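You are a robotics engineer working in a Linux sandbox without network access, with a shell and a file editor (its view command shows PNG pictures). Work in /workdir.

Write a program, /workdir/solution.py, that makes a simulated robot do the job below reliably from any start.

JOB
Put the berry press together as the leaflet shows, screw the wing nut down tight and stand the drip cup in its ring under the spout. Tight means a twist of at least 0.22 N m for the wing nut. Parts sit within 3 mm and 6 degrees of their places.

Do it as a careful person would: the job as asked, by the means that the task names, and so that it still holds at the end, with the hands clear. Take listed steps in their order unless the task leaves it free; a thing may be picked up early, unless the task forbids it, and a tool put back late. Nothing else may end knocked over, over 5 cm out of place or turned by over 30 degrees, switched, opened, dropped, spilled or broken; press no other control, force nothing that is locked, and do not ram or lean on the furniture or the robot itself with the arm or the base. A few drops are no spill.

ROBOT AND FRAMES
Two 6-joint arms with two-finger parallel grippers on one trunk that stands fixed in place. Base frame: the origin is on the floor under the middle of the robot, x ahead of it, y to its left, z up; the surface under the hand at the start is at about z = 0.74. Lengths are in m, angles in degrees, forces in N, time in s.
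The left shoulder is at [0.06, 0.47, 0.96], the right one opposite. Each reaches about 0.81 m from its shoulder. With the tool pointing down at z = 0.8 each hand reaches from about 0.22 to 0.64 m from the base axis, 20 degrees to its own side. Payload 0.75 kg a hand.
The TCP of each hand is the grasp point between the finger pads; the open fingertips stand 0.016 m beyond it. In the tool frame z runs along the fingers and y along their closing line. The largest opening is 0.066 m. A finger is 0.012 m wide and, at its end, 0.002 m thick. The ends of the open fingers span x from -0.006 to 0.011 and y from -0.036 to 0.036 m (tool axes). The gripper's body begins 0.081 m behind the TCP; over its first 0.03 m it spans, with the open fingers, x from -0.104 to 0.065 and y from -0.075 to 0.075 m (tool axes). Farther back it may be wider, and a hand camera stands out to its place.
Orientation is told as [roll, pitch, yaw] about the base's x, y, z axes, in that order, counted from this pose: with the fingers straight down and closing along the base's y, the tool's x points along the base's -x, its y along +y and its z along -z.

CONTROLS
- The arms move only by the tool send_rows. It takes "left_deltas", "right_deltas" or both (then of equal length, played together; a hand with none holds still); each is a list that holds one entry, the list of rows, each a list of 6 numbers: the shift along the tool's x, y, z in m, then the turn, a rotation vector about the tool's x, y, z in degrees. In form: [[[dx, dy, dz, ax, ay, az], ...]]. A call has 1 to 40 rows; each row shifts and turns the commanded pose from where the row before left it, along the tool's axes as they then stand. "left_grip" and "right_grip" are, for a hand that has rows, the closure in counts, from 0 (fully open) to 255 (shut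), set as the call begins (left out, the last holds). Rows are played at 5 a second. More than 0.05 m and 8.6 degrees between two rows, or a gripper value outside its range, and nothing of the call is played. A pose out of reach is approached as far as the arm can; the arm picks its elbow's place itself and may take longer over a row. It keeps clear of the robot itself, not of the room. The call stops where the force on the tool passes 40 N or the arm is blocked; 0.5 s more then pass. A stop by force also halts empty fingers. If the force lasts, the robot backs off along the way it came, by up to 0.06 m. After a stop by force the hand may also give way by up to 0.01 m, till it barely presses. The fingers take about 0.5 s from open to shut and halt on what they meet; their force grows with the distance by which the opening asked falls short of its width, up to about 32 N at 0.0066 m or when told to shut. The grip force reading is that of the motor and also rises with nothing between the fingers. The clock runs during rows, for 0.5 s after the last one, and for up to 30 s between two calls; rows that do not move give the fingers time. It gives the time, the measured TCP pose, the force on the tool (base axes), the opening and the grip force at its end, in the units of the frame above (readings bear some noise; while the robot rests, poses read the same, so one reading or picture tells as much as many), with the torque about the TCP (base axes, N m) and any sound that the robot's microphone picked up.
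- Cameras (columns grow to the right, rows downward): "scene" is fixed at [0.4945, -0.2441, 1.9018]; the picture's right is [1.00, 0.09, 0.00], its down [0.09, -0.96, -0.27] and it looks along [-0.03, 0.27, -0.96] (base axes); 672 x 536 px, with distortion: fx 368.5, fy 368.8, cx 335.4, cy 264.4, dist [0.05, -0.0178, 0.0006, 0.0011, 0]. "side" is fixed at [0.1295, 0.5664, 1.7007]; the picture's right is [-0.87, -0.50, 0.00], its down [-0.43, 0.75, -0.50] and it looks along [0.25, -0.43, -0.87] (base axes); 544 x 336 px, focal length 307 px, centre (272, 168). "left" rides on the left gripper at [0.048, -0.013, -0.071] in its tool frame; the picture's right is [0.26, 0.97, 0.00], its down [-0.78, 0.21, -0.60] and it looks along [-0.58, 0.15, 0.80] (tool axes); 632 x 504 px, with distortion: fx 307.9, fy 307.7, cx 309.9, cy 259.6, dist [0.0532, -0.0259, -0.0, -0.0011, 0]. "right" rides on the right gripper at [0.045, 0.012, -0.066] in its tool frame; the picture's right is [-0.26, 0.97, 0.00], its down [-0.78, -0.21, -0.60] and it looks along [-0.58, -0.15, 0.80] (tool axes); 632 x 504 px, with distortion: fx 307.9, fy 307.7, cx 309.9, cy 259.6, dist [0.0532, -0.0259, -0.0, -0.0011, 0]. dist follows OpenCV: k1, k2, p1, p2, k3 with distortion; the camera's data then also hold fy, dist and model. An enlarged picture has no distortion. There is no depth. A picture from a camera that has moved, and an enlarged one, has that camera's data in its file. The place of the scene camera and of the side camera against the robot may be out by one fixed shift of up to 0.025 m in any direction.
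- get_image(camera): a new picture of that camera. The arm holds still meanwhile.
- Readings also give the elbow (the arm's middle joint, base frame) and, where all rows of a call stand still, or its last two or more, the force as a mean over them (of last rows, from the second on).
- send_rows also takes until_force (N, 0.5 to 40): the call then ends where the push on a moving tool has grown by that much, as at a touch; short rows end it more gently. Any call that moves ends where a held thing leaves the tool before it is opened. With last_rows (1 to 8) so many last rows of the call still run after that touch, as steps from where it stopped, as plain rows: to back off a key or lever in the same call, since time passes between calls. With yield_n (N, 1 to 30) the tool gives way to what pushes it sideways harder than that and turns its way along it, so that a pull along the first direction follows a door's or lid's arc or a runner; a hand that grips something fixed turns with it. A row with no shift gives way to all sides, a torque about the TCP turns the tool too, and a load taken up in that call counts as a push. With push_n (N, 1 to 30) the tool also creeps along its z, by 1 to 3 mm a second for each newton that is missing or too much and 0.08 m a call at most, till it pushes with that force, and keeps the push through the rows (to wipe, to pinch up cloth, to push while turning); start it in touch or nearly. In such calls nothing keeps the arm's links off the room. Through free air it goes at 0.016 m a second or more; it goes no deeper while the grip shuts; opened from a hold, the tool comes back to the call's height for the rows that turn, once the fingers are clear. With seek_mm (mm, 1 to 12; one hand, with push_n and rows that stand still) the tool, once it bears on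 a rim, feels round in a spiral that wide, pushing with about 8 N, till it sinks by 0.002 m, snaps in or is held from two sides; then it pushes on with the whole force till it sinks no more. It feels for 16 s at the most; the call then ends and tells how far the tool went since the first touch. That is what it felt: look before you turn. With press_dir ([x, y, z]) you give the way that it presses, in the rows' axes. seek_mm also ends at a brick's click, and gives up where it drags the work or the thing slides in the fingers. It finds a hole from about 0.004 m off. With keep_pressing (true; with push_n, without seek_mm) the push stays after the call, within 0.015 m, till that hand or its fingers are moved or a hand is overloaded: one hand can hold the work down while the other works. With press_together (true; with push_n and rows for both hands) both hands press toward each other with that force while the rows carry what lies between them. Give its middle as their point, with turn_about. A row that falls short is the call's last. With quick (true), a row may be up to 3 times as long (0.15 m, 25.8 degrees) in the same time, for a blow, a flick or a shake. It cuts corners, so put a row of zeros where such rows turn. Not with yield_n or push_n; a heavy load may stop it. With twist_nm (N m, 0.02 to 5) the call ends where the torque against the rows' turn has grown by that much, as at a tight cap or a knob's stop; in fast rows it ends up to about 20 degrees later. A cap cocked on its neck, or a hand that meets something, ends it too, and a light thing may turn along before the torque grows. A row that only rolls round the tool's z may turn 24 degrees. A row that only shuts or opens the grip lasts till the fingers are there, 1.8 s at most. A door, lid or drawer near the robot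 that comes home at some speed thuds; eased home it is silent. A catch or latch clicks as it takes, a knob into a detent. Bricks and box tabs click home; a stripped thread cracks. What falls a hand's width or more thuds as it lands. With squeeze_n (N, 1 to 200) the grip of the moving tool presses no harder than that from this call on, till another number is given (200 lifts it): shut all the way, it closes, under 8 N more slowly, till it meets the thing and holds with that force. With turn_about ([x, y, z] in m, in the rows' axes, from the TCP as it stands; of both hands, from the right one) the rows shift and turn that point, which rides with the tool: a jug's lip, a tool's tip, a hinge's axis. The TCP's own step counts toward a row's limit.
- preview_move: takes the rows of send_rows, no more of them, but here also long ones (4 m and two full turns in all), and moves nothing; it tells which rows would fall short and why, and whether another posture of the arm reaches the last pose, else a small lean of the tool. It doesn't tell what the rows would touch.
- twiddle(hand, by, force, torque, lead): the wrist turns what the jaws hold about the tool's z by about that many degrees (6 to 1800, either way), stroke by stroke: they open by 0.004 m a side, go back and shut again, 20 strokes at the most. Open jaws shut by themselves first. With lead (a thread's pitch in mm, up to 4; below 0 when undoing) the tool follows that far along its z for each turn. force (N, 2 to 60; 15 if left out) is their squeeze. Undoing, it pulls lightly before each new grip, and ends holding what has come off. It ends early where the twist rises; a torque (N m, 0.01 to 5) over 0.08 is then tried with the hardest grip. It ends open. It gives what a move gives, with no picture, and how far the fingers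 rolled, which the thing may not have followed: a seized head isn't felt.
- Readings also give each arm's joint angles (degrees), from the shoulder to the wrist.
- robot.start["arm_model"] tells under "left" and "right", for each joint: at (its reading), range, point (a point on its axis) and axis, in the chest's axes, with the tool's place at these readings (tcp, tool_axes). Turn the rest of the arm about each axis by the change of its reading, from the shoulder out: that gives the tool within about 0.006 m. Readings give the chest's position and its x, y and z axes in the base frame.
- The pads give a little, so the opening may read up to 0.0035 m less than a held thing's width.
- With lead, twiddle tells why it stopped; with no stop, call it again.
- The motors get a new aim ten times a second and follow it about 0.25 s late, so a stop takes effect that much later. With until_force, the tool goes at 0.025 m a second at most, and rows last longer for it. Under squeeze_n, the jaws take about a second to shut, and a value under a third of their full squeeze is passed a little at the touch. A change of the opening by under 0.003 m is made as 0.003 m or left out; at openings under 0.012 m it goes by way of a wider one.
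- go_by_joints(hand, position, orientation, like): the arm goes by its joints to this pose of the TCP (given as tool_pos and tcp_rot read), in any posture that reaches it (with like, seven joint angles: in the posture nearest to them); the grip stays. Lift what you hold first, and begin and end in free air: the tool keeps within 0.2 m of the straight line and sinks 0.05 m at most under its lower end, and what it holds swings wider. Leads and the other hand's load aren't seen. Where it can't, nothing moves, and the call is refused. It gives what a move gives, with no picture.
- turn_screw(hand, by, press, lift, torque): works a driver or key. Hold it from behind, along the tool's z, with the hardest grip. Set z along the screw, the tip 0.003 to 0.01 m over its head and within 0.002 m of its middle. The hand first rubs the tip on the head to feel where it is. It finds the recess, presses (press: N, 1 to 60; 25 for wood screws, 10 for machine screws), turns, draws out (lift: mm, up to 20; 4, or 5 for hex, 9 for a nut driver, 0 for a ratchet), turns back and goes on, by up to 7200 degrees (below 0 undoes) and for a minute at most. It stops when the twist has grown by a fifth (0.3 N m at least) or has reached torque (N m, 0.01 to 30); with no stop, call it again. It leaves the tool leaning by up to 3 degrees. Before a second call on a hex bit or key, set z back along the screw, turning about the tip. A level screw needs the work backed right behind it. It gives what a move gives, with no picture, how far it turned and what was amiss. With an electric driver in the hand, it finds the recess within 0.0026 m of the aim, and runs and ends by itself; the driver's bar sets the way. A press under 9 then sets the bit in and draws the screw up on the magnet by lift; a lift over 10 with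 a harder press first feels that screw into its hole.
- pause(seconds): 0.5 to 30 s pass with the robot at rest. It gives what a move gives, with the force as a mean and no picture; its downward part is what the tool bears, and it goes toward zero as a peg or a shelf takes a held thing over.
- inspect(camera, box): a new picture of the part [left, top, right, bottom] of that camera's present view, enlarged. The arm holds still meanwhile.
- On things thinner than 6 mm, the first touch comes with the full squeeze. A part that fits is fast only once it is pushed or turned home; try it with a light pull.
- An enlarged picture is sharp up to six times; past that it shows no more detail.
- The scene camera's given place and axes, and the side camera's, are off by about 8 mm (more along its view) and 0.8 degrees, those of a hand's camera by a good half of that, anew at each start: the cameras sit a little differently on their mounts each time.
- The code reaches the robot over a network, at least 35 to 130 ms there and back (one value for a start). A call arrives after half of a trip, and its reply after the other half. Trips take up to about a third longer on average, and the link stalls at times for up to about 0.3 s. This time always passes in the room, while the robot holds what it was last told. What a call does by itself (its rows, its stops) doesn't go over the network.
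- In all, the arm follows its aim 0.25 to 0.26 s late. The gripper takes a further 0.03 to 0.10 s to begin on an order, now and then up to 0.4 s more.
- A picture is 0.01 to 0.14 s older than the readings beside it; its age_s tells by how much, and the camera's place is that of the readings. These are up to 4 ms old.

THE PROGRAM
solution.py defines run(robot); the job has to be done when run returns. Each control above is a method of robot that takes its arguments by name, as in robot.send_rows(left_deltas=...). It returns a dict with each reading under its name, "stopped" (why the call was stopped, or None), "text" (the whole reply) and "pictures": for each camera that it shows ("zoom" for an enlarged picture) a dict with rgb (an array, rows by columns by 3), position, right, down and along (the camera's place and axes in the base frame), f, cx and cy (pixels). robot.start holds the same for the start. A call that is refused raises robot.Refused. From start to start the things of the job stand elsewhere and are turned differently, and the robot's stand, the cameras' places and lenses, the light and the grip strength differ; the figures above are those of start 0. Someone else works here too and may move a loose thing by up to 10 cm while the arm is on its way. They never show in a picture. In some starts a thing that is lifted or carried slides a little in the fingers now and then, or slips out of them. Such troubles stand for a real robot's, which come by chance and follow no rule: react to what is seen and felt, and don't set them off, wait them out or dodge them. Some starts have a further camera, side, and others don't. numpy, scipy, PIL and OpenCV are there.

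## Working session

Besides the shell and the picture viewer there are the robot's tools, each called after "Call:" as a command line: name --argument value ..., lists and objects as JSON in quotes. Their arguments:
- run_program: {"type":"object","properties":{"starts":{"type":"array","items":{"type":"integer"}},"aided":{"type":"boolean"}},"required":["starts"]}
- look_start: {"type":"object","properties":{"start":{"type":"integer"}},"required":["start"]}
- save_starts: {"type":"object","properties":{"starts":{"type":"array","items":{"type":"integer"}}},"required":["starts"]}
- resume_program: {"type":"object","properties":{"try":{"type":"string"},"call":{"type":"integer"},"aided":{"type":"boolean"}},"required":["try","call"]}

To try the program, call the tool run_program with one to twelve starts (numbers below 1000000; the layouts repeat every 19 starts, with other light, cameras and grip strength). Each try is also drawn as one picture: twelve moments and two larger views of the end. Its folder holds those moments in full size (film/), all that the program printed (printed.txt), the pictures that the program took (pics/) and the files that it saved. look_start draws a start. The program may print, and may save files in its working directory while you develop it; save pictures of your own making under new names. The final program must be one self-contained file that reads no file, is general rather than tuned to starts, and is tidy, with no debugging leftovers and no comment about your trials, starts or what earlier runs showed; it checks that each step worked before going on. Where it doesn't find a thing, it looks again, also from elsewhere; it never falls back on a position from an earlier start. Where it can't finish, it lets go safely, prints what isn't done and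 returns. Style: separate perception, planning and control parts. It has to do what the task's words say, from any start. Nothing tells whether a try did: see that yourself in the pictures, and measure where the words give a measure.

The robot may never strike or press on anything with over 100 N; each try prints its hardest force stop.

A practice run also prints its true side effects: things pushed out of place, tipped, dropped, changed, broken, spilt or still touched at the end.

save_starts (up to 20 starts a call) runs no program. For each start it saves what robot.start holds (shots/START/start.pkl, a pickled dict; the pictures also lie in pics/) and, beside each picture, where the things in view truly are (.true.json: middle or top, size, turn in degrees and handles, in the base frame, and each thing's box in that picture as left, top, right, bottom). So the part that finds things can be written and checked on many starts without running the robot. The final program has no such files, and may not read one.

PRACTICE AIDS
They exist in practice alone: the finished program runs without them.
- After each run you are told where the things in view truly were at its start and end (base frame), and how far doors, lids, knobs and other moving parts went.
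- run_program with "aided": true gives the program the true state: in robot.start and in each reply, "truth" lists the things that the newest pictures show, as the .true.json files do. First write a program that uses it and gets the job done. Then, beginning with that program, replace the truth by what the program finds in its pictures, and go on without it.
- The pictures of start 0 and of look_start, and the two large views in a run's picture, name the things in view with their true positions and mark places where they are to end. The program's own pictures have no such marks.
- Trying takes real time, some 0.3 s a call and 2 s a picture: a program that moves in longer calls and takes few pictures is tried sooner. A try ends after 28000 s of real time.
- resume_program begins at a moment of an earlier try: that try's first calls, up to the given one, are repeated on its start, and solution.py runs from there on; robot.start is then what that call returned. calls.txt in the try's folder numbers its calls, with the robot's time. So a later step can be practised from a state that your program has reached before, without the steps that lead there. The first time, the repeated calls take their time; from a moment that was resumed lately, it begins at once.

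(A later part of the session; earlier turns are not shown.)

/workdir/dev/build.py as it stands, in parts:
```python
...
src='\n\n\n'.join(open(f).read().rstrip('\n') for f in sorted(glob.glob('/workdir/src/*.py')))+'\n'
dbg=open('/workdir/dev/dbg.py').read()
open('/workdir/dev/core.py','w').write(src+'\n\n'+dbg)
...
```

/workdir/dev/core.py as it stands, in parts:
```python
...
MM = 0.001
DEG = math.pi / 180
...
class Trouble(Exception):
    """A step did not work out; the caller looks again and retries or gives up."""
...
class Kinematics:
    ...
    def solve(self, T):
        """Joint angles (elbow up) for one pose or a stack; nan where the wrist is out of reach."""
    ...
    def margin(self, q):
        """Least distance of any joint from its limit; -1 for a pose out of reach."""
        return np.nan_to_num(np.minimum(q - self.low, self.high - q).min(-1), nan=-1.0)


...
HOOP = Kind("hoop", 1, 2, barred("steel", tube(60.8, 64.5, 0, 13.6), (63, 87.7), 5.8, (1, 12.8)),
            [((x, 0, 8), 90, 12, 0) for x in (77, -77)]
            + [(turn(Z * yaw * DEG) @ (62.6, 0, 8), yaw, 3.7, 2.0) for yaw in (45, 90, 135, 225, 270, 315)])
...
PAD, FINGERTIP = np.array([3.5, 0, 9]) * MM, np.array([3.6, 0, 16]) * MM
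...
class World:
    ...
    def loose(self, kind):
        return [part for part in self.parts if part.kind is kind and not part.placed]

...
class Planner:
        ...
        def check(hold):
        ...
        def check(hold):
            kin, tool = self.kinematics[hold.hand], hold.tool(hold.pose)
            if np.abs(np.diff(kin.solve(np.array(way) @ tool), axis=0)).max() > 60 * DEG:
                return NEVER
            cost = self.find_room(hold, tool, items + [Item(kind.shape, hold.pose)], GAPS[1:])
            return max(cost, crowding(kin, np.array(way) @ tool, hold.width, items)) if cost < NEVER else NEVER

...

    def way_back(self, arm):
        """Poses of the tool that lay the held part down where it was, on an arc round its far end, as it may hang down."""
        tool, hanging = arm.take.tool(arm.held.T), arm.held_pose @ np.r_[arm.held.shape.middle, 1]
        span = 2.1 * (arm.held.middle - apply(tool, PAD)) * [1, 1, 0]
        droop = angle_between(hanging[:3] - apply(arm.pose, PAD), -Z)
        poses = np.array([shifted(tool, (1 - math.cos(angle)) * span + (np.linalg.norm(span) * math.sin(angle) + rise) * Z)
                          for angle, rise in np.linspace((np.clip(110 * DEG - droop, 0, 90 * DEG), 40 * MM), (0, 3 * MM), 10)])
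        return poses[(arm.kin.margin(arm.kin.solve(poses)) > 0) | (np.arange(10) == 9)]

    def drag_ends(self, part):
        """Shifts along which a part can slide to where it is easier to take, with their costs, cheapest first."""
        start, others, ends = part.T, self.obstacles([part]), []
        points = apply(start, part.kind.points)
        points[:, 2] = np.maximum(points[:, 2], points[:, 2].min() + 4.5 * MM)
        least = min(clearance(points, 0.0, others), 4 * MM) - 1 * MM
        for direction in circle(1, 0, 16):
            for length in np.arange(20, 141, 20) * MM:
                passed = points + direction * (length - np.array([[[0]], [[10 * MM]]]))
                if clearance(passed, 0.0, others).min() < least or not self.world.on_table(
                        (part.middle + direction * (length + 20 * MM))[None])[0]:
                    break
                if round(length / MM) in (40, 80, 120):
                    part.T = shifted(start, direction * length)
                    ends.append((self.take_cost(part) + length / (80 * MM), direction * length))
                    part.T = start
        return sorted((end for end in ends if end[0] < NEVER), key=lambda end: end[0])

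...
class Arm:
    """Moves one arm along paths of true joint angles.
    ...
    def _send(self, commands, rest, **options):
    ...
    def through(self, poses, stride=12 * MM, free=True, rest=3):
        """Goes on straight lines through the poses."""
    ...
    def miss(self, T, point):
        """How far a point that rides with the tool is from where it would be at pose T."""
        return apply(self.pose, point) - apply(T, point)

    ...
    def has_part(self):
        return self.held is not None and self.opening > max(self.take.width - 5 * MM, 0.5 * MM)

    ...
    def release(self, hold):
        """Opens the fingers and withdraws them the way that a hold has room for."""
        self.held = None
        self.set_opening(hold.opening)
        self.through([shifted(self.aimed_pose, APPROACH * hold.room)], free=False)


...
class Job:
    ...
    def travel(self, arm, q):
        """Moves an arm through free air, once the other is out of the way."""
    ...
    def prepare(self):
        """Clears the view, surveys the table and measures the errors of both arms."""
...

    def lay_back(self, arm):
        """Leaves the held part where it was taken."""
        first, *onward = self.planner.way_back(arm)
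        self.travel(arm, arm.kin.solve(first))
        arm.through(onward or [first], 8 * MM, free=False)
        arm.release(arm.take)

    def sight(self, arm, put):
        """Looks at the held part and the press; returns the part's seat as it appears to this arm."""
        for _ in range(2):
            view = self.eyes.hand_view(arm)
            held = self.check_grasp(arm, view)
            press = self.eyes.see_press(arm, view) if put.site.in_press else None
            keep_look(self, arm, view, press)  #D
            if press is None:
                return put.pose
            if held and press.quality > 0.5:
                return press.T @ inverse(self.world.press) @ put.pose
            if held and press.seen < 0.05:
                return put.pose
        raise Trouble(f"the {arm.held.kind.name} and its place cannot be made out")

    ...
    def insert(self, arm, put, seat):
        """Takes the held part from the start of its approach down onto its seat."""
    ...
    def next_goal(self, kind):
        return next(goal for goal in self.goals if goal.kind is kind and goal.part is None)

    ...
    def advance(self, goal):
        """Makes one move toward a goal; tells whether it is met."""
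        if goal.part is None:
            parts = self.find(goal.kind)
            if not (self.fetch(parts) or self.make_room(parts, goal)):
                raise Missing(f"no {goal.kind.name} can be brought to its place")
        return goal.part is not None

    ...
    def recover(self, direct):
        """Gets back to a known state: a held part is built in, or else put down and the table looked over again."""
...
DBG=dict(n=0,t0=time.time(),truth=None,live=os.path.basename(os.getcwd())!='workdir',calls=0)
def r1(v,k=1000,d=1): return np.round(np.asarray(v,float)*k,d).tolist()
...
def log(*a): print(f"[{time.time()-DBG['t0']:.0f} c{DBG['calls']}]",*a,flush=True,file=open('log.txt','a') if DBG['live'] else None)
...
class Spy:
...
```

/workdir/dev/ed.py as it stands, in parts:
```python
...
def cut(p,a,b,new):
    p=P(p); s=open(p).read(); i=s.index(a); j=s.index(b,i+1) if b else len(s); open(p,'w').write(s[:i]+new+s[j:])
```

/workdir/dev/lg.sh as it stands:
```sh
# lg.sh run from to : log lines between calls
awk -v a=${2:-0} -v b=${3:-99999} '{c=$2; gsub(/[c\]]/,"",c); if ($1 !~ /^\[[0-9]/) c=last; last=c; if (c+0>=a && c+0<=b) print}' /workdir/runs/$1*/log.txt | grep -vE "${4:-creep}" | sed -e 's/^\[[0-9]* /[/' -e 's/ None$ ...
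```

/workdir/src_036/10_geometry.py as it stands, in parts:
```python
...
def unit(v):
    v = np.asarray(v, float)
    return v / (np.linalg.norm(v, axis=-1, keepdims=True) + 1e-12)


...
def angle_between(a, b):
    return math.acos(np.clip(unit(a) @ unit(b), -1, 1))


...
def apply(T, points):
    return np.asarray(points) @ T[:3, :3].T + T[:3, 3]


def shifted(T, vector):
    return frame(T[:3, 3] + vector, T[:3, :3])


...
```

View /workdir/runs/038_start31/film.png

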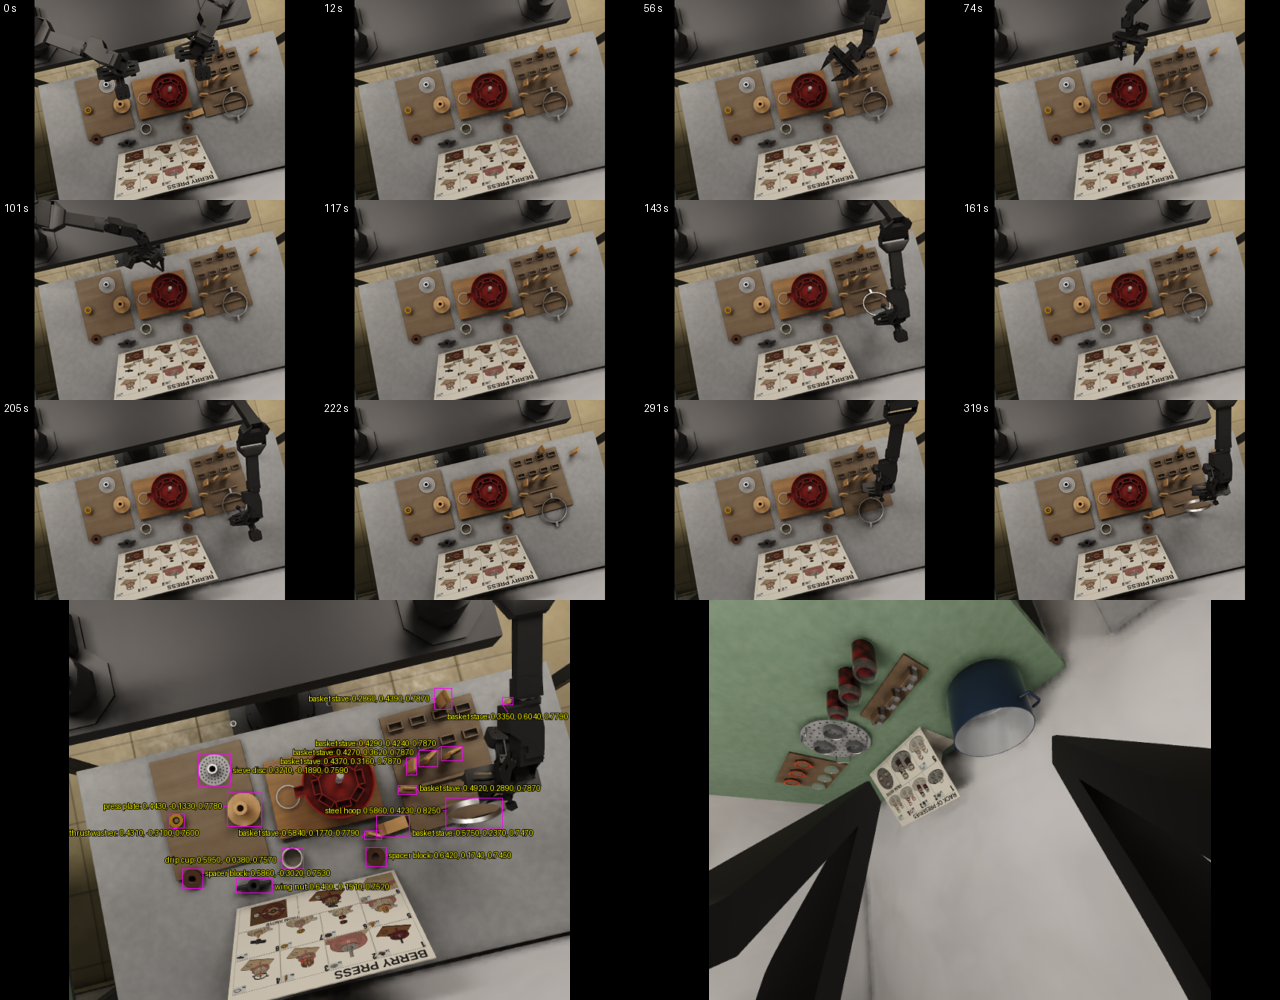

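```bash
cd /workdir; cat dev/ed.py; cat > /tmp/e1.py <<'EOF'
import sys; sys.path.insert(0,'/workdir/dev')
from ed import *
cut('42','    def way_back(self, arm):','    def drag_ends(self, part):','''    def way_back(self, arm):
        """Poses of the tool that lay the held part down where it was, and the level direction away from its far end.

        As the part may hang down, they lead from above onto an arc round that end.
        """
        tool, middle = arm.take.tool(arm.held.T), apply(arm.held_pose, arm.held.shape.middle)
        span = 2.1 * (arm.held.middle - apply(tool, PAD)) * [1, 1, 0]
        steepest = np.clip(110 * DEG - angle_between(middle - apply(arm.pose, PAD), -Z), 0, 90 * DEG)
        arc = [shifted(tool, (1 - math.cos(angle)) * span + (0.9 * np.linalg.norm(span) * math.sin(angle) + 3 * MM) * Z)
               for angle in np.linspace(steepest, 0, 14)]
        arc = [T for T in arc[:-1] if arm.kin.margin(arm.kin.solve(shifted(T, 50 * MM * Z))) > 0] + arc[-1:]
        return [shifted(arc[0], 50 * MM * Z)] + arc, -unit(span)

''')
cut('60','    def lay_back(self, arm):','    def sight(self, arm, put):','''    def lay_back(self, arm):
        """Leaves the held part where it was taken. While it props the hand up, the hand draws away from its far end."""
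        (first, *onward), away = self.planner.way_back(arm)
        self.travel(arm, arm.kin.solve(first))
        drawn = 0.0
        with contextlib.suppress(Trouble):
            for T in onward:
                arm.through([shifted(T, drawn * away)], 8 * MM, free=False)
                drawn += np.clip(2 * (arm.miss(arm.aimed_pose, PAD)[2] - 8 * MM), 0, 25 * MM)
                log("  lay", r1(arm.miss(arm.aimed_pose, PAD)), r1([drawn]), r1(arm.force, 1))  #D
        arm.release(arm.take)

''')
EOF
python3 /tmp/e1.py; grep -n "def unit" -A4 src/10_geometry.py
cat > dev/e_droop.py <<'EOF'
import traceback
def run(robot):
    DBG['keep']=True
    job=Job(Spy(robot)); plain=Arm.close; check=Job.check_grasp
    try:
        job.prepare(); goal=job.next_goal(HOOP)
        for force,skip,firm in ((14,1,1),(13,1,0),(9,0,1)):
            def close(self,width,f=200): plain(self,width,force)
            n=[skip]
            def chk(self,arm,view):
                n[0]-=1
                return check(self,arm,view) if n[0]<0 else True
            Arm.close=close; Job.check_grasp=chk; Job.insert=lambda *a:(_ for _ in ()).throw(Trouble('no droop'))
            try: job.advance(goal)
            except Trouble as t: log('TROUBLE',t); print(t)
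            if firm and job.active.has_part(): job.active._send([],4,squeeze_n=200,**{job.active.name+'_grip':255})
            job.recover(False); log('recovered',[r1(p.middle) for p in job.world.loose(HOOP)])
    except Exception: log(traceback.format_exc()); print('EXC')
EOF
python3 dev/build.py dev/e_droop.py; bash dev/lg.sh 037_start43 0 99999 'lower|miss|held|press|try|see|seated' | grep -n -B60 -A25 "does not get tight" | cut -c1-150
```

```text
import glob
def P(p): return p if '/' in p else glob.glob(f'/workdir/src/{p}*')[0]
def sub(p,a,b,n=1):
    p=P(p); s=open(p).read(); assert a in s,(p,a); open(p,'w').write(s.replace(a,b) if n==0 else s.replace(a,b,n))
def cut(p,a,b,new):
    p=P(p); s=open(p).read(); i=s.index(a); j=s.index(b,i+1) if b else len(s); open(p,'w').write(s[:i]+new+s[j:])
5:def unit(v):
6-    v = np.asarray(v, float)
7-    return v / (np.linalg.norm(v, axis=-1, keepdims=True) + 1e-12)
8-
9-
179-[c767]   draw -78 193 [38.6, 10.1] twist -0.07 [9.4, -5.7, 0.4] [0.3, 2.5, 0.8]
180-[c768]   draw -87 203 [37.8, 10.3] twist -0.0 [11.3, -6.3, 0.2] [1.1, 2.6, 0.5]
181-[c769]   draw -98 215 [38.0, 11.0] twist -0.04 [10.2, -7.3, 0.9] [0.2, 2.2, 0.9]
182-[c770]   draw -106 223 [37.3, 11.1] twist 0.0 [11.3, -7.3, 1.2] [1.5, 2.0, 1.1]
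183-[c771]   draw -115 233 [36.5, 11.3] twist -0.08 [9.2, -6.2, -0.1] [2.2, 2.5, 1.5]
184-[c772]   draw -127 244 [39.3, 10.4] twist -0.06 [8.9, -7.3, 0.5] [0.2, 0.9, 0.8]
185-[c773]   draw -135 253 [39.1, 10.5] twist -0.11 [7.9, -6.3, 1.2] [0.1, -0.3, 0.9]
186-[c774]   draw -145 264 [38.0, 10.7] twist -0.03 [9.1, -7.5, 1.0] [0.3, -0.3, 1.0]
187-[c775]   draw -156 276 [37.3, 11.4] twist 0.03 [9.3, -8.5, 0.0] [0.2, 0.6, 1.8]
188-[c776]   draw -165 285 [37.0, 11.1] twist -0.0 [8.4, -7.4, 0.7] [0.5, 0.0, 2.0]
189-[c777]   draw -176 296 [37.9, 11.4] twist 0.02 [8.2, -7.6, 0.5] [-0.3, 0.2, 2.6]
190-[c778]   draw 175 305 [37.8, 11.1] twist 0.02 [7.7, -7.1, 1.0] [-0.7, -0.4, 2.8]
191-[c779]   draw 165 316 [38.0, 10.7] twist 0.05 [7.4, -7.1, 0.2] [-1.2, -0.1, 2.9]
192-[c780]   draw 160 322 [38.0, 10.6] twist 0.04 [7.6, -6.4, 1.7] [-2.8, -2.7, 2.9]
193-[c781]   draw 148 333 [37.2, 10.4] twist 0.06 [7.9, -6.6, 0.6] [-2.0, -2.2, 2.9]
194-[c782]   draw 139 343 [36.8, 10.8] twist -0.0 [0.1, -1.0, -3.6] [-2.0, -2.7, 3.4]
195-[c783]   draw 126 356 [36.6, 10.0] twist 0.02 [-6.8, 3.2, 0.0] [-0.3, -1.9, 3.0]
196-[c784]   draw 116 366 [37.4, 8.6] twist 0.03 [-7.4, 2.3, -1.1] [-0.9, -1.6, 1.5]
197-[c785]   draw 105 378 [38.7, 9.1] twist 0.01 [-8.2, 4.0, -1.5] [-0.3, 0.1, 1.4]
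198-[c786]   draw 97 387 [38.4, 9.7] twist -0.02 [-8.0, 4.0, -1.5] [-1.5, 0.4, 1.5]
199-[c787]   draw 86 398 [36.6, 9.5] twist 0.01 [-9.2, 4.2, -1.4] [-1.0, -0.8, 1.2]
200-[c788]   draw 75 409 [37.6, 9.6] twist -0.04 [-8.4, 4.3, -1.6] [-0.5, -0.1, 1.0]
201-[c789]   draw 67 417 [37.0, 9.1] twist -0.03 [-8.9, 4.2, -0.6] [-1.8, -0.0, 0.3]
202-[c790]   draw 57 427 [36.8, 9.3] twist -0.02 [-9.6, 4.2, -1.2] [-2.0, -0.2, 0.1]
203-[c791]   draw 46 438 [38.2, 10.3] twist -0.05 [-8.7, 4.9, -1.2] [-0.8, 0.3, 0.7]
204-[c792]   draw 36 449 [38.1, 10.3] twist -0.06 [-8.6, 5.0, -0.7] [-0.4, 0.5, 0.8]
205-[c793]   draw 27 459 [37.7, 10.5] twist -0.03 [-9.6, 5.3, -1.9] [-0.4, 0.8, 1.2]
206-[c794]   draw 18 468 [37.5, 10.3] twist -0.03 [-9.7, 5.5, -1.8] [-0.7, 1.9, 1.2]
207-[c795]   draw 8 478 [38.0, 10.3] twist -0.02 [-9.2, 6.2, -1.3] [-0.1, 2.0, 1.4]
208-[c796]   draw -1 488 [38.4, 10.3] twist -0.02 [-7.6, 6.2, -2.1] [0.8, 2.6, 1.5]
209-[c797]   draw -10 497 [38.2, 10.0] twist -0.03 [-7.8, 5.8, -2.0] [1.3, 3.1, 1.4]
210-[c798]   draw -17 505 [38.0, 9.9] twist 0.03 [-7.1, 7.1, -2.1] [2.1, 4.5, 1.3]
211-[c799]   draw -28 516 [37.8, 10.1] twist 0.0 [-9.0, 6.9, -0.7] [2.1, 4.0, 1.4]
212-[c800]   draw -38 526 [37.9, 9.9] twist -0.03 [-4.9, 4.8, 0.2] [2.5, 3.9, 1.3]
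213-[c801]   draw -48 538 [37.8, 9.3] twist 0.02 [12.0, -6.8, 1.0] [2.3, 3.4, 0.7]
214-[c802]   draw -57 546 [36.6, 9.7] twist 0.02 [11.7, -6.4, 0.7] [2.8, 4.7, 0.7]
215-[c803]   draw -70 560 [37.6, 10.0] twist -0.02 [10.7, -6.3, 0.9] [1.2, 3.3, 0.8]
216-[c804]   draw -81 571 [38.5, 10.3] twist -0.08 [9.5, -7.6, 0.2] [0.8, 2.1, 1.2]
217-[c805]   draw -89 579 [37.1, 10.5] twist -0.02 [10.8, -7.4, 0.3] [2.2, 2.8, 1.5]
218-[c806]   draw -100 591 [37.8, 10.2] twist -0.01 [11.0, -7.9, 0.3] [1.1, 2.3, 1.4]
219-[c807]   draw -111 602 [37.0, 10.5] twist -0.03 [10.4, -7.0, 0.3] [0.9, 2.9, 1.9]
220-[c808]   draw -120 612 [39.0, 9.4] twist -0.07 [9.4, -6.5, 0.5] [0.2, 1.0, 1.0]
221-[c809]   draw -130 623 [38.6, 10.3] twist -0.03 [10.1, -7.1, 0.9] [-0.2, 0.7, 1.6]
222-[c810]   draw -140 633 [38.2, 10.5] twist -0.01 [9.4, -8.0, 0.7] [-0.4, 0.4, 1.9]
223-[c811]   draw -149 642 [37.2, 10.6] twist -0.08 [7.6, -6.4, 0.2] [0.4, -0.1, 2.3]
224-[c812]   draw -160 654 [37.1, 10.5] twist -0.03 [8.3, -7.0, 0.4] [0.2, 0.5, 2.5]
225-[c813]   draw -169 663 [37.3, 10.4] twist -0.02 [8.7, -6.6, 1.0] [0.1, 0.2, 2.7]
226-[c814]   draw -179 673 [37.5, 10.2] twist 0.03 [8.9, -7.7, 1.4] [-0.1, -0.1, 2.7]
227-[c815]   draw 172 683 [37.5, 9.4] twist 0.04 [8.5, -7.5, 0.6] [-0.5, -0.9, 2.0]
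228-[c816]   draw 164 691 [37.2, 9.4] twist 0.03 [7.7, -6.4, 1.8] [-0.6, -1.8, 1.7]
229-[c817]   draw 154 701 [37.8, 9.8] twist 0.04 [7.6, -6.1, 1.2] [-1.4, -1.8, 1.8]
230-[c818]   draw 144 712 [37.8, 9.8] twist 0.01 [7.1, -5.0, -0.9] [-1.6, -1.7, 1.6]
231-[c819]   draw 134 722 [37.1, 9.9] twist 0.06 [-7.9, 3.5, 0.0] [-1.4, -2.0, 1.7]
232-[c820]   draw 126 731 [37.0, 9.4] twist 0.06 [-7.6, 2.2, -0.7] [-2.2, -2.7, 1.1]
233-[c821]   draw 116 741 [37.1, 9.5] twist -0.01 [-7.2, 4.2, -1.6] [-2.2, -2.7, 0.9]
234-[c822]   draw 104 753 [39.3, 9.0] twist -0.01 [-7.6, 3.3, -1.3] [-1.5, -0.3, 0.2]
235-[c823]   draw 94 763 [38.1, 9.6] twist -0.04 [-7.5, 4.7, -1.8] [-1.8, -0.4, 0.2]
236-[c824]   draw 83 775 [38.6, 9.8] twist -0.04 [-7.8, 4.9, -1.8] [-0.7, 0.5, 0.2]
237-[c825]   draw 73 786 [37.7, 10.3] twist 0.01 [-10.1, 3.4, -2.3] [-0.9, 0.4, 0.6]
238-[c826]   draw 63 797 [37.0, 10.3] twist -0.02 [-9.1, 4.7, -2.6] [-0.8, -0.2, 0.8]
239:[c828] TROUBLE tightening the wing nut does not get tight
240-[c843] follow 0.75 [0.2, -0.1, 0.0]mm [0.0, 0.0, -0.0]deg
241-[c843] survey [] 16
242-[c851] friction [[12.6, -8.0, 1.7], [-11.2, 7.2, -2.9], [-10.8, 7.1, -3.8], [13.2, -9.1, 2.4], [12.2, -7.9, 2.3]]
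243-[c852] nut 0.71 0.89 [0.2, 0.1, 188.7]mm [-0.2, 1.3, 129.8]deg 40.1 [0.1, 0.12, 0.28]
244-[c856]   draw 40 0 [35.0, 12.6] twist -0.1 [-9.3, 4.9, -1.8] [-1.2, -0.1, 0.6]
245-[c857]   draw 30 11 [36.9, 12.8] twist -0.07 [-9.8, 5.6, -2.4] [-0.3, -0.0, 1.1]
246-[c858]   draw 20 20 [37.1, 12.1] twist -0.04 [-10.6, 6.2, -1.3] [-0.4, 0.4, 0.9]
247-[c859]   draw 10 30 [37.9, 12.1] twist -0.05 [-9.4, 6.1, -2.3] [0.3, 0.8, 0.9]
248-[c860]   draw 1 40 [37.7, 11.5] twist -0.04 [-9.2, 6.2, -1.4] [0.6, 1.2, 0.5]
249-[c861]   draw -8 49 [37.4, 11.2] twist -0.05 [-8.9, 5.6, -1.5] [0.6, 1.9, 0.1]
250-[c862]   draw -16 58 [37.5, 11.3] twist 0.0 [-8.7, 6.6, -2.4] [1.2, 3.0, -0.1]
251-[c863]   draw -25 67 [37.9, 11.3] twist 0.05 [-7.6, 6.9, -1.7] [2.0, 3.2, -0.3]
252-[c864]   draw -35 77 [37.6, 11.4] twist 0.03 [-5.0, 4.7, -0.4] [2.3, 3.5, -0.4]
253-[c865]   draw -45 87 [37.5, 10.6] twist 0.0 [12.0, -7.7, 1.5] [2.4, 3.5, -1.3]
254-[c866]   draw -56 99 [37.4, 10.7] twist 0.02 [12.7, -7.7, 0.3] [1.9, 3.0, -1.6]
255-[c867]   draw -67 110 [37.2, 11.0] twist -0.02 [11.8, -7.5, 0.7] [1.3, 2.9, -1.7]
256-[c868]   draw -78 122 [38.2, 11.3] twist -0.03 [11.7, -7.1, 0.8] [0.8, 1.7, -1.6]
257-[c869]   draw -87 131 [38.2, 12.1] twist -0.04 [11.5, -7.6, 0.5] [1.3, 1.2, -0.9]
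258-[c870]   draw -98 143 [39.1, 11.5] twist -0.09 [10.4, -8.6, 0.6] [0.5, -0.2, -1.0]
259-[c871]   draw -107 153 [38.0, 11.8] twist -0.1 [10.3, -7.7, 2.0] [0.9, -0.1, -0.6]
260-[c872]   draw -117 163 [36.5, 11.8] twist -0.07 [11.0, -7.8, 0.9] [1.6, 0.7, -0.3]
261-[c873]   draw -127 174 [38.5, 11.2] twist -0.15 [8.7, -7.2, 0.7] [0.3, -0.4, -0.5]
262-[c874]   draw -136 183 [37.9, 11.5] twist -0.12 [9.2, -7.4, 0.4] [0.7, -1.0, -0.1]
263-[c875]   draw -147 195 [37.4, 12.0] twist -0.06 [9.7, -8.4, 0.7] [0.4, -0.3, 0.6]
264-[c876]   draw -156 204 [37.3, 11.9] twist -0.09 [9.9, -7.1, 1.8] [0.7, -1.1, 1.1]
```

```bash
cd /workdir; bash dev/lg.sh 037_start43 680 99999 'lower|miss|press|try|see|draw' | cut -c1-170 | head -60;  bash dev/lg.sh 037_start43 828 99999 'lower|miss|press|try|see' | grep draw | tail -12; for r in runs/037* runs/034*; do echo $r; grep -E " nut [0-9]" $r/log.txt | cut -c1-90 | tail -4; grep draw $r/log.txt | tail -1 | cut -c1-80; done
```

```text
[c684] held 0 0.67 0.67 [-0.9, -0.2, 1.5]mm [0.3, -0.1, -0.4]deg [0.13, 0.12, 0.16]
[c684] slip [-1.2, 0.1, 0.6]mm [0.3, 0.3, -0.4]deg
[c687] held 0 0.69 0.71 [0.0, -0.2, 0.1]mm [0.6, 0.2, 0.4]deg [0.12, 0.12, 0.15]
[c692] down [-0.9, -3.6, 2.6]mm [-0.6, 0.2, 0.3]deg
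[c695] ===== at[35,-6]:l 0.1 w32z15 t15 o54 > wing :l 0.2 w32z15 t15 o47
[c701] chain at[35,-6]:l 0.1 w32z15 t15 o54 > wing :l 0.2 w32z15 t15 o47
[c707] at part [-0.1, -0.1, 0.0]
[c709] closed [31.5, 32.0]
[c716] held 0 0.68 0.71 [0.4, -0.2, 0.1]mm [0.2, 0.8, 0.8]deg [0.09, 0.1, 0.14]
[c716] slip [-2.0, 0.0, -0.3]mm [0.4, -0.6, 0.7]deg
[c719] held 0 0.68 0.7 [-0.6, -0.1, 0.4]mm [0.8, -0.8, 0.2]deg [0.1, 0.12, 0.17]
[c725] in 0 [0.1, -0.6, -0.3]mm [-0.4, -0.2, 0.1]deg
[c726] down [0.1, -0.6, -0.3]mm [-0.4, -0.2, 0.1]deg
[c730] seated 0.72 0.76 0.9 [-0.2, 0.1, 0.1]mm [0.1, -0.6, 0.2]deg
[c739] friction [[11.7, -7.5, 2.8], [-9.4, 5.7, -3.5], [-8.1, 7.7, -3.9], [11.6, -7.2, 2.2], [11.1, -6.3, 2.7]]
[c740] nut 0.77 0.72 [-0.4, -0.2, 198.2]mm [-0.1, 0.3, 46.2]deg -43.5 [0.1, 0.13, 0.24]
[c745] nut 0.87 0.64 [-0.9, 0.3, 193.5]mm [0.4, -0.5, 111.2]deg 21.0 [0.08, 0.11, 0.12]
[c747] nut 0.85 0.64 [-0.8, 0.8, 189.9]mm [0.6, -0.5, 110.7]deg 20.4 [0.08, 0.11, 0.12]
[c828] TROUBLE tightening the wing nut does not get tight
[c843] follow 0.75 [0.2, -0.1, 0.0]mm [0.0, 0.0, -0.0]deg
[c843] survey [] 16
[c851] friction [[12.6, -8.0, 1.7], [-11.2, 7.2, -2.9], [-10.8, 7.1, -3.8], [13.2, -9.1, 2.4], [12.2, -7.9, 2.3]]
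[c852] nut 0.71 0.89 [0.2, 0.1, 188.7]mm [-0.2, 1.3, 129.8]deg 40.1 [0.1, 0.12, 0.28]
[c911] nut 0.74 0.64 [-0.1, 0.3, 186.4]mm [0.4, -0.0, 25.4]deg -64.3 [0.21, 0.19, 0.27]
[c926] follow 0.74 [0.2, -0.1, 0.0]mm [0.0, 0.0, -0.0]deg
[c926] survey [] 16
[c926] ##### drip cup
[c926] ===== at[30,13]:l 0.3 w54z24 t-4 o66 > drip :l 0.8 w54z24 t-5 o66
[c929] chain at[30,13]:l 0.3 w54z24 t-7 o66 > drip :l 0.8 w54z24 t-5 o66
[c935] at part [0.1, 0.1, 0.5]
[c937] closed [52.7, 54.0]
[c942] held 0 0.85 0.83 [-0.3, 0.0, 0.4]mm [0.1, -0.2, 0.0]deg [0.1, 0.08, 0.08]
[c942] slip [-0.1, -2.7, 0.4]mm [-0.2, 0.2, 0.0]deg
[c945] held 0 0.61 0.63 [0.4, 0.6, 0.1]mm [-0.7, 0.6, 0.1]deg [0.11, 0.16, 0.11]
[c951] in 0 [0.4, -0.2, -0.7]mm [0.1, 0.0, -0.5]deg
[c952] down [0.3, -0.1, -0.9]mm [0.2, 0.0, -0.5]deg
[c956] seated 0.93 0.92 0.87 [0.5, -0.4, -0.5]mm [-0.1, 0.4, -0.0]deg
[c959] cpu 146.944411475 MB 328.921875
[c897]   draw -1 418 [37.5, 9.9] twist -0.0 [-9.4, 7.1, -2.6] [0.6, 2.3, 0.5]
[c898]   draw -9 426 [37.1, 9.8] twist 0.01 [-9.3, 7.1, -1.5] [0.7, 3.9, 0.3]
[c899]   draw -17 434 [37.3, 9.9] twist 0.03 [-9.4, 7.4, -1.4] [1.2, 4.9, 0.3]
[c900]   draw -21 439 [38.4, 9.8] twist 0.02 [-3.9, 5.0, 0.8] [3.8, 7.8, 0.1]
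[c901]   draw -25 443 [38.2, 9.9] twist 0.13 [-7.7, 9.4, -0.8] [6.2, 11.4, 0.1]
[c902]   draw -27 445 [38.3, 9.9] twist 0.16 [-8.0, 10.3, -0.3] [9.2, 15.3, 0.1]
[c903]   draw -30 448 [37.9, 9.8] twist 0.18 [2.0, 5.1, 6.3] [12.0, 19.0, -0.1]
[c904]   draw -32 450 [38.0, 9.8] twist 0.26 [3.3, 6.3, 7.0] [15.3, 22.6, -0.2]
[c905]   draw -35 453 [37.7, 9.9] twist 0.3 [12.9, 1.1, -1.2] [18.4, 26.2, -0.2]
[c906]   draw -36 455 [37.2, 10.0] twist 0.33 [17.4, -1.0, 2.3] [21.6, 30.4, -0.1]
[c907]   draw -39 458 [37.0, 10.2] twist 0.37 [18.9, -0.8, 2.2] [24.5, 33.7, 0.1]
[c908]   draw -40 459 [36.6, 10.2] twist 0.42 [18.1, 1.9, 0.9] [28.1, 37.9, 0.2]
runs/037_start31
[893 c704] nut 0.74 0.66 [-0.1, 0.0, 193.3]mm [0.0, 0.2, 52.0]deg -37.9 [0.09, 0.08, 0.11]
[903 c706] nut 0.74 0.66 [-0.5, -0.0, 191.3]mm [0.1, 0.1, 51.2]deg -38.6 [0.09, 0.09, 0.11
[912 c708] nut 0.74 0.67 [-0.4, -0.1, 189.3]mm [-0.0, 0.1, 50.9]deg -39.0 [0.09, 0.09, 0.1
[981 c744] nut 0.8 0.71 [-0.3, -0.4, 186.9]mm [-0.6, 1.0, 124.7]deg 34.7 [0.24, 0.11, 0.32
[978 c741]   draw -124 271 [40.1, 15.1] twist 0.44 [19.3, -17.7, 0.1] [17.0, 2.5
runs/037_start42
[797 c643] nut 0.8 0.38 [-0.2, 0.5, 193.4]mm [0.9, -0.3, 53.5]deg -36.0 [0.13, 0.08, 0.07]
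[806 c645] nut 0.8 0.39 [-0.1, 0.3, 191.5]mm [0.9, -0.3, 53.7]deg -35.8 [0.13, 0.08, 0.07]
[815 c647] nut 0.81 0.38 [-0.0, 0.3, 189.5]mm [0.9, -0.4, 53.8]deg -35.7 [0.13, 0.08, 0.08
[870 c678] nut 0.74 0.45 [0.9, 1.2, 185.5]mm [-0.2, -2.9, 127.6]deg 38.1 [0.31, 0.12, 0.5]
[867 c675]   draw -109 222 [31.9, 12.0] twist 0.43 [24.0, -13.9, -0.1] [31.3, 18
runs/037_start43
[908 c745] nut 0.87 0.64 [-0.9, 0.3, 193.5]mm [0.4, -0.5, 111.2]deg 21.0 [0.08, 0.11, 0.12
[918 c747] nut 0.85 0.64 [-0.8, 0.8, 189.9]mm [0.6, -0.5, 110.7]deg 20.4 [0.08, 0.11, 0.12
[1075 c852] nut 0.71 0.89 [0.2, 0.1, 188.7]mm [-0.2, 1.3, 129.8]deg 40.1 [0.1, 0.12, 0.28]
[1175 c911] nut 0.74 0.64 [-0.1, 0.3, 186.4]mm [0.4, -0.0, 25.4]deg -64.3 [0.21, 0.19, 0.2
[1171 c908]   draw -40 459 [36.6, 10.2] twist 0.42 [18.1, 1.9, 0.9] [28.1, 37.9,
runs/037_start44
[758 c637] nut 0.74 0.69 [-0.1, 0.1, 192.6]mm [-0.2, 0.1, 13.3]deg -75.8 [0.08, 0.07, 0.11
[771 c639] nut 0.69 0.65 [-0.1, -0.2, 191.3]mm [-0.2, -0.1, 16.6]deg -72.7 [0.08, 0.08, 0.
[781 c641] nut 0.65 0.7 [-0.0, -0.2, 189.3]mm [-0.2, 0.1, 12.9]deg -76.3 [0.08, 0.07, 0.11
[839 c674] nut 0.76 0.46 [-0.1, -0.3, 186.8]mm [-0.1, 1.0, 94.7]deg 5.4 [0.24, 0.16, 0.37]
[836 c671]   draw -147 264 [36.9, 15.3] twist 0.41 [17.2, -18.9, 2.7] [9.4, -6.9
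runs/037_start45
[980 c761] nut 0.87 0.63 [0.3, -0.7, 194.0]mm [0.0, 0.2, 27.1]deg -62.3 [0.19, 0.06, 0.14]
[990 c763] nut 0.84 0.61 [0.2, -0.2, 191.8]mm [-0.1, 0.2, 26.1]deg -63.2 [0.2, 0.06, 0.15]
[1000 c765] nut 0.79 0.59 [0.5, -1.1, 189.7]mm [0.2, 0.1, 23.2]deg -66.0 [0.18, 0.06, 0.14
[1060 c796] nut 0.73 0.41 [0.2, -0.7, 188.7]mm [0.3, 0.5, 119.4]deg 29.6 [0.27, 0.28, 0.39
[1055 c793]   draw 59 187 [38.6, 12.1] twist 0.41 [-8.9, 9.2, 12.1] [-49.7, 40.9
runs/034_start30
[859 c783] nut 0.89 0.64 [0.7, -0.1, 192.8]mm [0.5, -0.0, 174.8]deg 85.2 [0.12, 0.08, 0.11
[869 c785] nut 0.85 0.65 [0.3, -0.2, 190.9]mm [0.3, 0.1, 174.0]deg 84.5 [0.11, 0.07, 0.11]
[878 c787] nut 0.83 0.62 [0.0, -0.1, 188.9]mm [0.2, -0.0, 175.2]deg 85.8 [0.13, 0.09, 0.12
[963 c836] nut 0.71 0.43 [0.8, -0.0, 186.0]mm [-3.0, -1.4, 82.8]deg -6.6 [0.26, 0.16, 0.46
[959 c833]   draw 23 340 [36.1, 12.0] twist 0.54 [2.5, 22.1, 3.5] [-42.6, 62.0, 
runs/034_start31
runs/034_start32
[775 c638] nut 0.81 0.41 [0.2, 0.0, 193.4]mm [-0.4, -1.1, 31.5]deg -58.0 [0.16, 0.17, 0.11
[785 c640] nut 0.82 0.42 [0.1, -0.0, 191.4]mm [-0.4, -0.8, 31.4]deg -58.1 [0.17, 0.17, 0.1
[794 c642] nut 0.79 0.43 [0.1, -0.1, 189.5]mm [-0.1, -0.2, 29.9]deg -59.6 [0.16, 0.17, 0.1
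[852 c673] nut 0.8 0.45 [0.4, 0.1, 186.7]mm [-1.0, -0.4, 109.8]deg 20.3 [0.28, 0.12, 0.44]
[848 c670]   draw -130 230 [34.1, 13.9] twist 0.49 [21.8, -18.8, 1.6] [17.8, 3.0
runs/034_start34
[863 c747] nut 0.74 0.85 [-0.4, -0.1, 192.4]mm [0.1, -0.5, 21.0]deg -68.9 [0.07, 0.13, 0.1
[871 c749] nut 0.75 0.84 [-0.2, 0.2, 190.5]mm [0.3, -0.6, 20.7]deg -69.2 [0.07, 0.12, 0.1]
[881 c751] nut 0.78 0.84 [-0.8, 0.7, 187.9]mm [0.3, -0.5, 23.2]deg -66.4 [0.08, 0.17, 0.14
[986 c809] nut 0.76 0.52 [0.5, -1.0, 188.9]mm [-0.2, 0.2, 121.9]deg 32.0 [0.21, 0.21, 0.27
[981 c806]   draw -131 487 [36.9, 11.5] twist 0.43 [-2.1, -21.4, 12.4] [36.7, -3
runs/034_start36
[813 c699] nut 0.86 0.52 [0.9, 0.4, 193.1]mm [-0.3, 0.2, 8.9]deg -81.7 [0.15, 0.08, 0.11] 
[823 c701] nut 0.86 0.55 [0.8, -0.0, 191.1]mm [-0.2, 0.3, 12.3]deg -78.1 [0.16, 0.07, 0.12
[833 c703] nut 0.82 0.55 [0.4, -0.3, 189.0]mm [-0.0, 0.2, 11.6]deg -78.8 [0.17, 0.07, 0.12
[916 c746] nut 0.75 0.4 [-0.3, -0.0, 186.5]mm [0.0, 0.6, 100.8]deg 10.2 [0.29, 0.26, 0.42]
[912 c743]   draw 42 308 [37.1, 10.9] twist 0.42 [2.7, 18.8, -1.5] [-39.0, 46.1,
```

Call:
run_program --starts '[31,43]'

```text
start 31: the program ran to its end; ended at 415 s after 204 calls; force stops 0; side effects: none; picture: runs/039_start31/film.png
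truly, at the start (base frame, m): sieve disc middle [0.321, -0.189, 0.759], turned 174.0 degrees; basket stave middle [0.335, 0.604, 0.779], turned 45.0 degrees; basket stave middle [0.286, 0.439, 0.787], turned 104.0 degrees; basket stave middle [0.429, 0.424, 0.787], turned 15.0 degrees; basket stave middle [0.427, 0.362, 0.787], turned 32.0 degrees; basket stave middle [0.437, 0.316, 0.787], turned -103.0 degrees; basket stave middle [0.492, 0.289, 0.787], turned -16.0 degrees; basket stave middle [0.575, 0.237, 0.747], turned 140.0 degrees; basket stave middle [0.584, 0.177, 0.779], turned -25.0 degrees; steel hoop middle [0.574, 0.439, 0.76], turned 0.0 degrees; press plate middle [0.443, -0.133, 0.778], turned 176.0 degrees; spacer block middle [0.642, 0.174, 0.745], turned 82.0 degrees; spacer block middle [0.586, -0.302, 0.753], turned -5.0 degrees; thrust washer middle [0.431, -0.31, 0.76], turned -88.0 degrees; drip cup middle [0.595, -0.038, 0.757], turned -164.0 degrees; wing nut middle [0.64, -0.151, 0.752], turned 87.0 degrees
truly, at the end (base frame, m): sieve disc middle [0.321, -0.189, 0.759], turned 174.0 degrees; basket stave middle [0.335, 0.604, 0.779], turned 45.0 degrees; basket stave middle [0.286, 0.439, 0.787], turned 104.0 degrees; basket stave middle [0.409, 0.442, 0.764], turned 2.0 degrees; basket stave middle [0.453, 0.391, 0.758], turned 2.0 degrees; basket stave middle [0.438, 0.316, 0.787], turned -103.0 degrees; basket stave middle [0.493, 0.289, 0.787], turned -16.0 degrees; basket stave middle [0.575, 0.237, 0.747], turned 140.0 degrees; basket stave middle [0.584, 0.177, 0.779], turned -25.0 degrees; steel hoop middle [0.582, 0.426, 0.761], turned 4.0 degrees; press plate middle [0.443, -0.133, 0.778], turned 176.0 degrees;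 spacer block middle [0.642, 0.174, 0.745], turned 82.0 degrees; spacer block middle [0.586, -0.302, 0.753], turned -5.0 degrees; thrust washer middle [0.431, -0.31, 0.76], turned -88.0 degrees; drip cup middle [0.595, -0.038, 0.757], turned -164.0 degrees; wing nut middle [0.64, -0.151, 0.752], turned 87.0 degrees
the hoop hangs down in the fingers
the hoop hangs down in the fingers
the hoop hangs down in the fingers

start 43: the program ran to its end; ended at 156 s after 56 calls; force stops 0; side effects: bp hoop is still touched; picture: runs/039_start43/film.png
truly, at the start (base frame, m): sieve disc middle [0.557, -0.23, 0.759], turned 24.0 degrees; basket stave middle [0.502, 0.358, 0.779], turned 1.0 degrees; basket stave middle [0.447, 0.409, 0.787], turned -161.0 degrees; basket stave middle [0.445, 0.458, 0.787], turned 160.0 degrees; basket stave middle [0.353, 0.563, 0.787], turned -172.0 degrees; basket stave middle [0.327, 0.687, 0.747], turned -92.0 degrees; basket stave middle [0.625, 0.312, 0.779], turned -115.0 degrees; basket stave middle [0.603, 0.271, 0.779], turned -107.0 degrees; basket stave middle [0.403, 0.363, 0.779], turned 178.0 degrees; steel hoop middle [0.542, 0.591, 0.761], turned -146.0 degrees; press plate middle [0.331, -0.104, 0.778], turned -91.0 degrees; spacer block middle [0.643, -0.11, 0.745], turned 70.0 degrees; spacer block middle [0.436, -0.095, 0.753], turned 115.0 degrees; thrust washer middle [0.458, -0.21, 0.76], turned -90.0 degrees; drip cup middle [0.627, 0.071, 0.757], turned 112.0 degrees; wing nut middle [0.361, -0.335, 0.752], turned -91.0 degrees
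truly, at the end (base frame, m): sieve disc middle [0.557, -0.23, 0.759], turned 24.0 degrees; basket stave middle [0.502, 0.358, 0.779], turned 1.0 degrees; basket stave middle [0.447, 0.409, 0.787], turned -161.0 degrees; basket stave middle [0.445, 0.458, 0.787], turned 160.0 degrees; basket stave middle [0.353, 0.563, 0.787], turned -172.0 degrees; basket stave middle [0.327, 0.687, 0.747], turned -92.0 degrees; basket stave middle [0.625, 0.312, 0.779], turned -115.0 degrees; basket stave middle [0.603, 0.271, 0.779], turned -107.0 degrees; basket stave middle [0.403, 0.363, 0.779], turned 178.0 degrees; steel hoop middle [0.513, 0.504, 0.82], turned -132.0 degrees; press plate middle [0.331, -0.104, 0.778], turned -91.0 degrees; spacer block middle [0.643, -0.11, 0.745], turned 70.0 degrees; spacer block middle [0.436, -0.095, 0.753], turned 115.0 degrees; thrust washer middle [0.458, -0.21, 0.76], turned -90.0 degrees; drip cup middle [0.627, 0.071, 0.757], turned 112.0 degrees; wing nut middle [0.361, -0.335, 0.752], turned -91.0 degrees
the left arm did not get there
EXC
```

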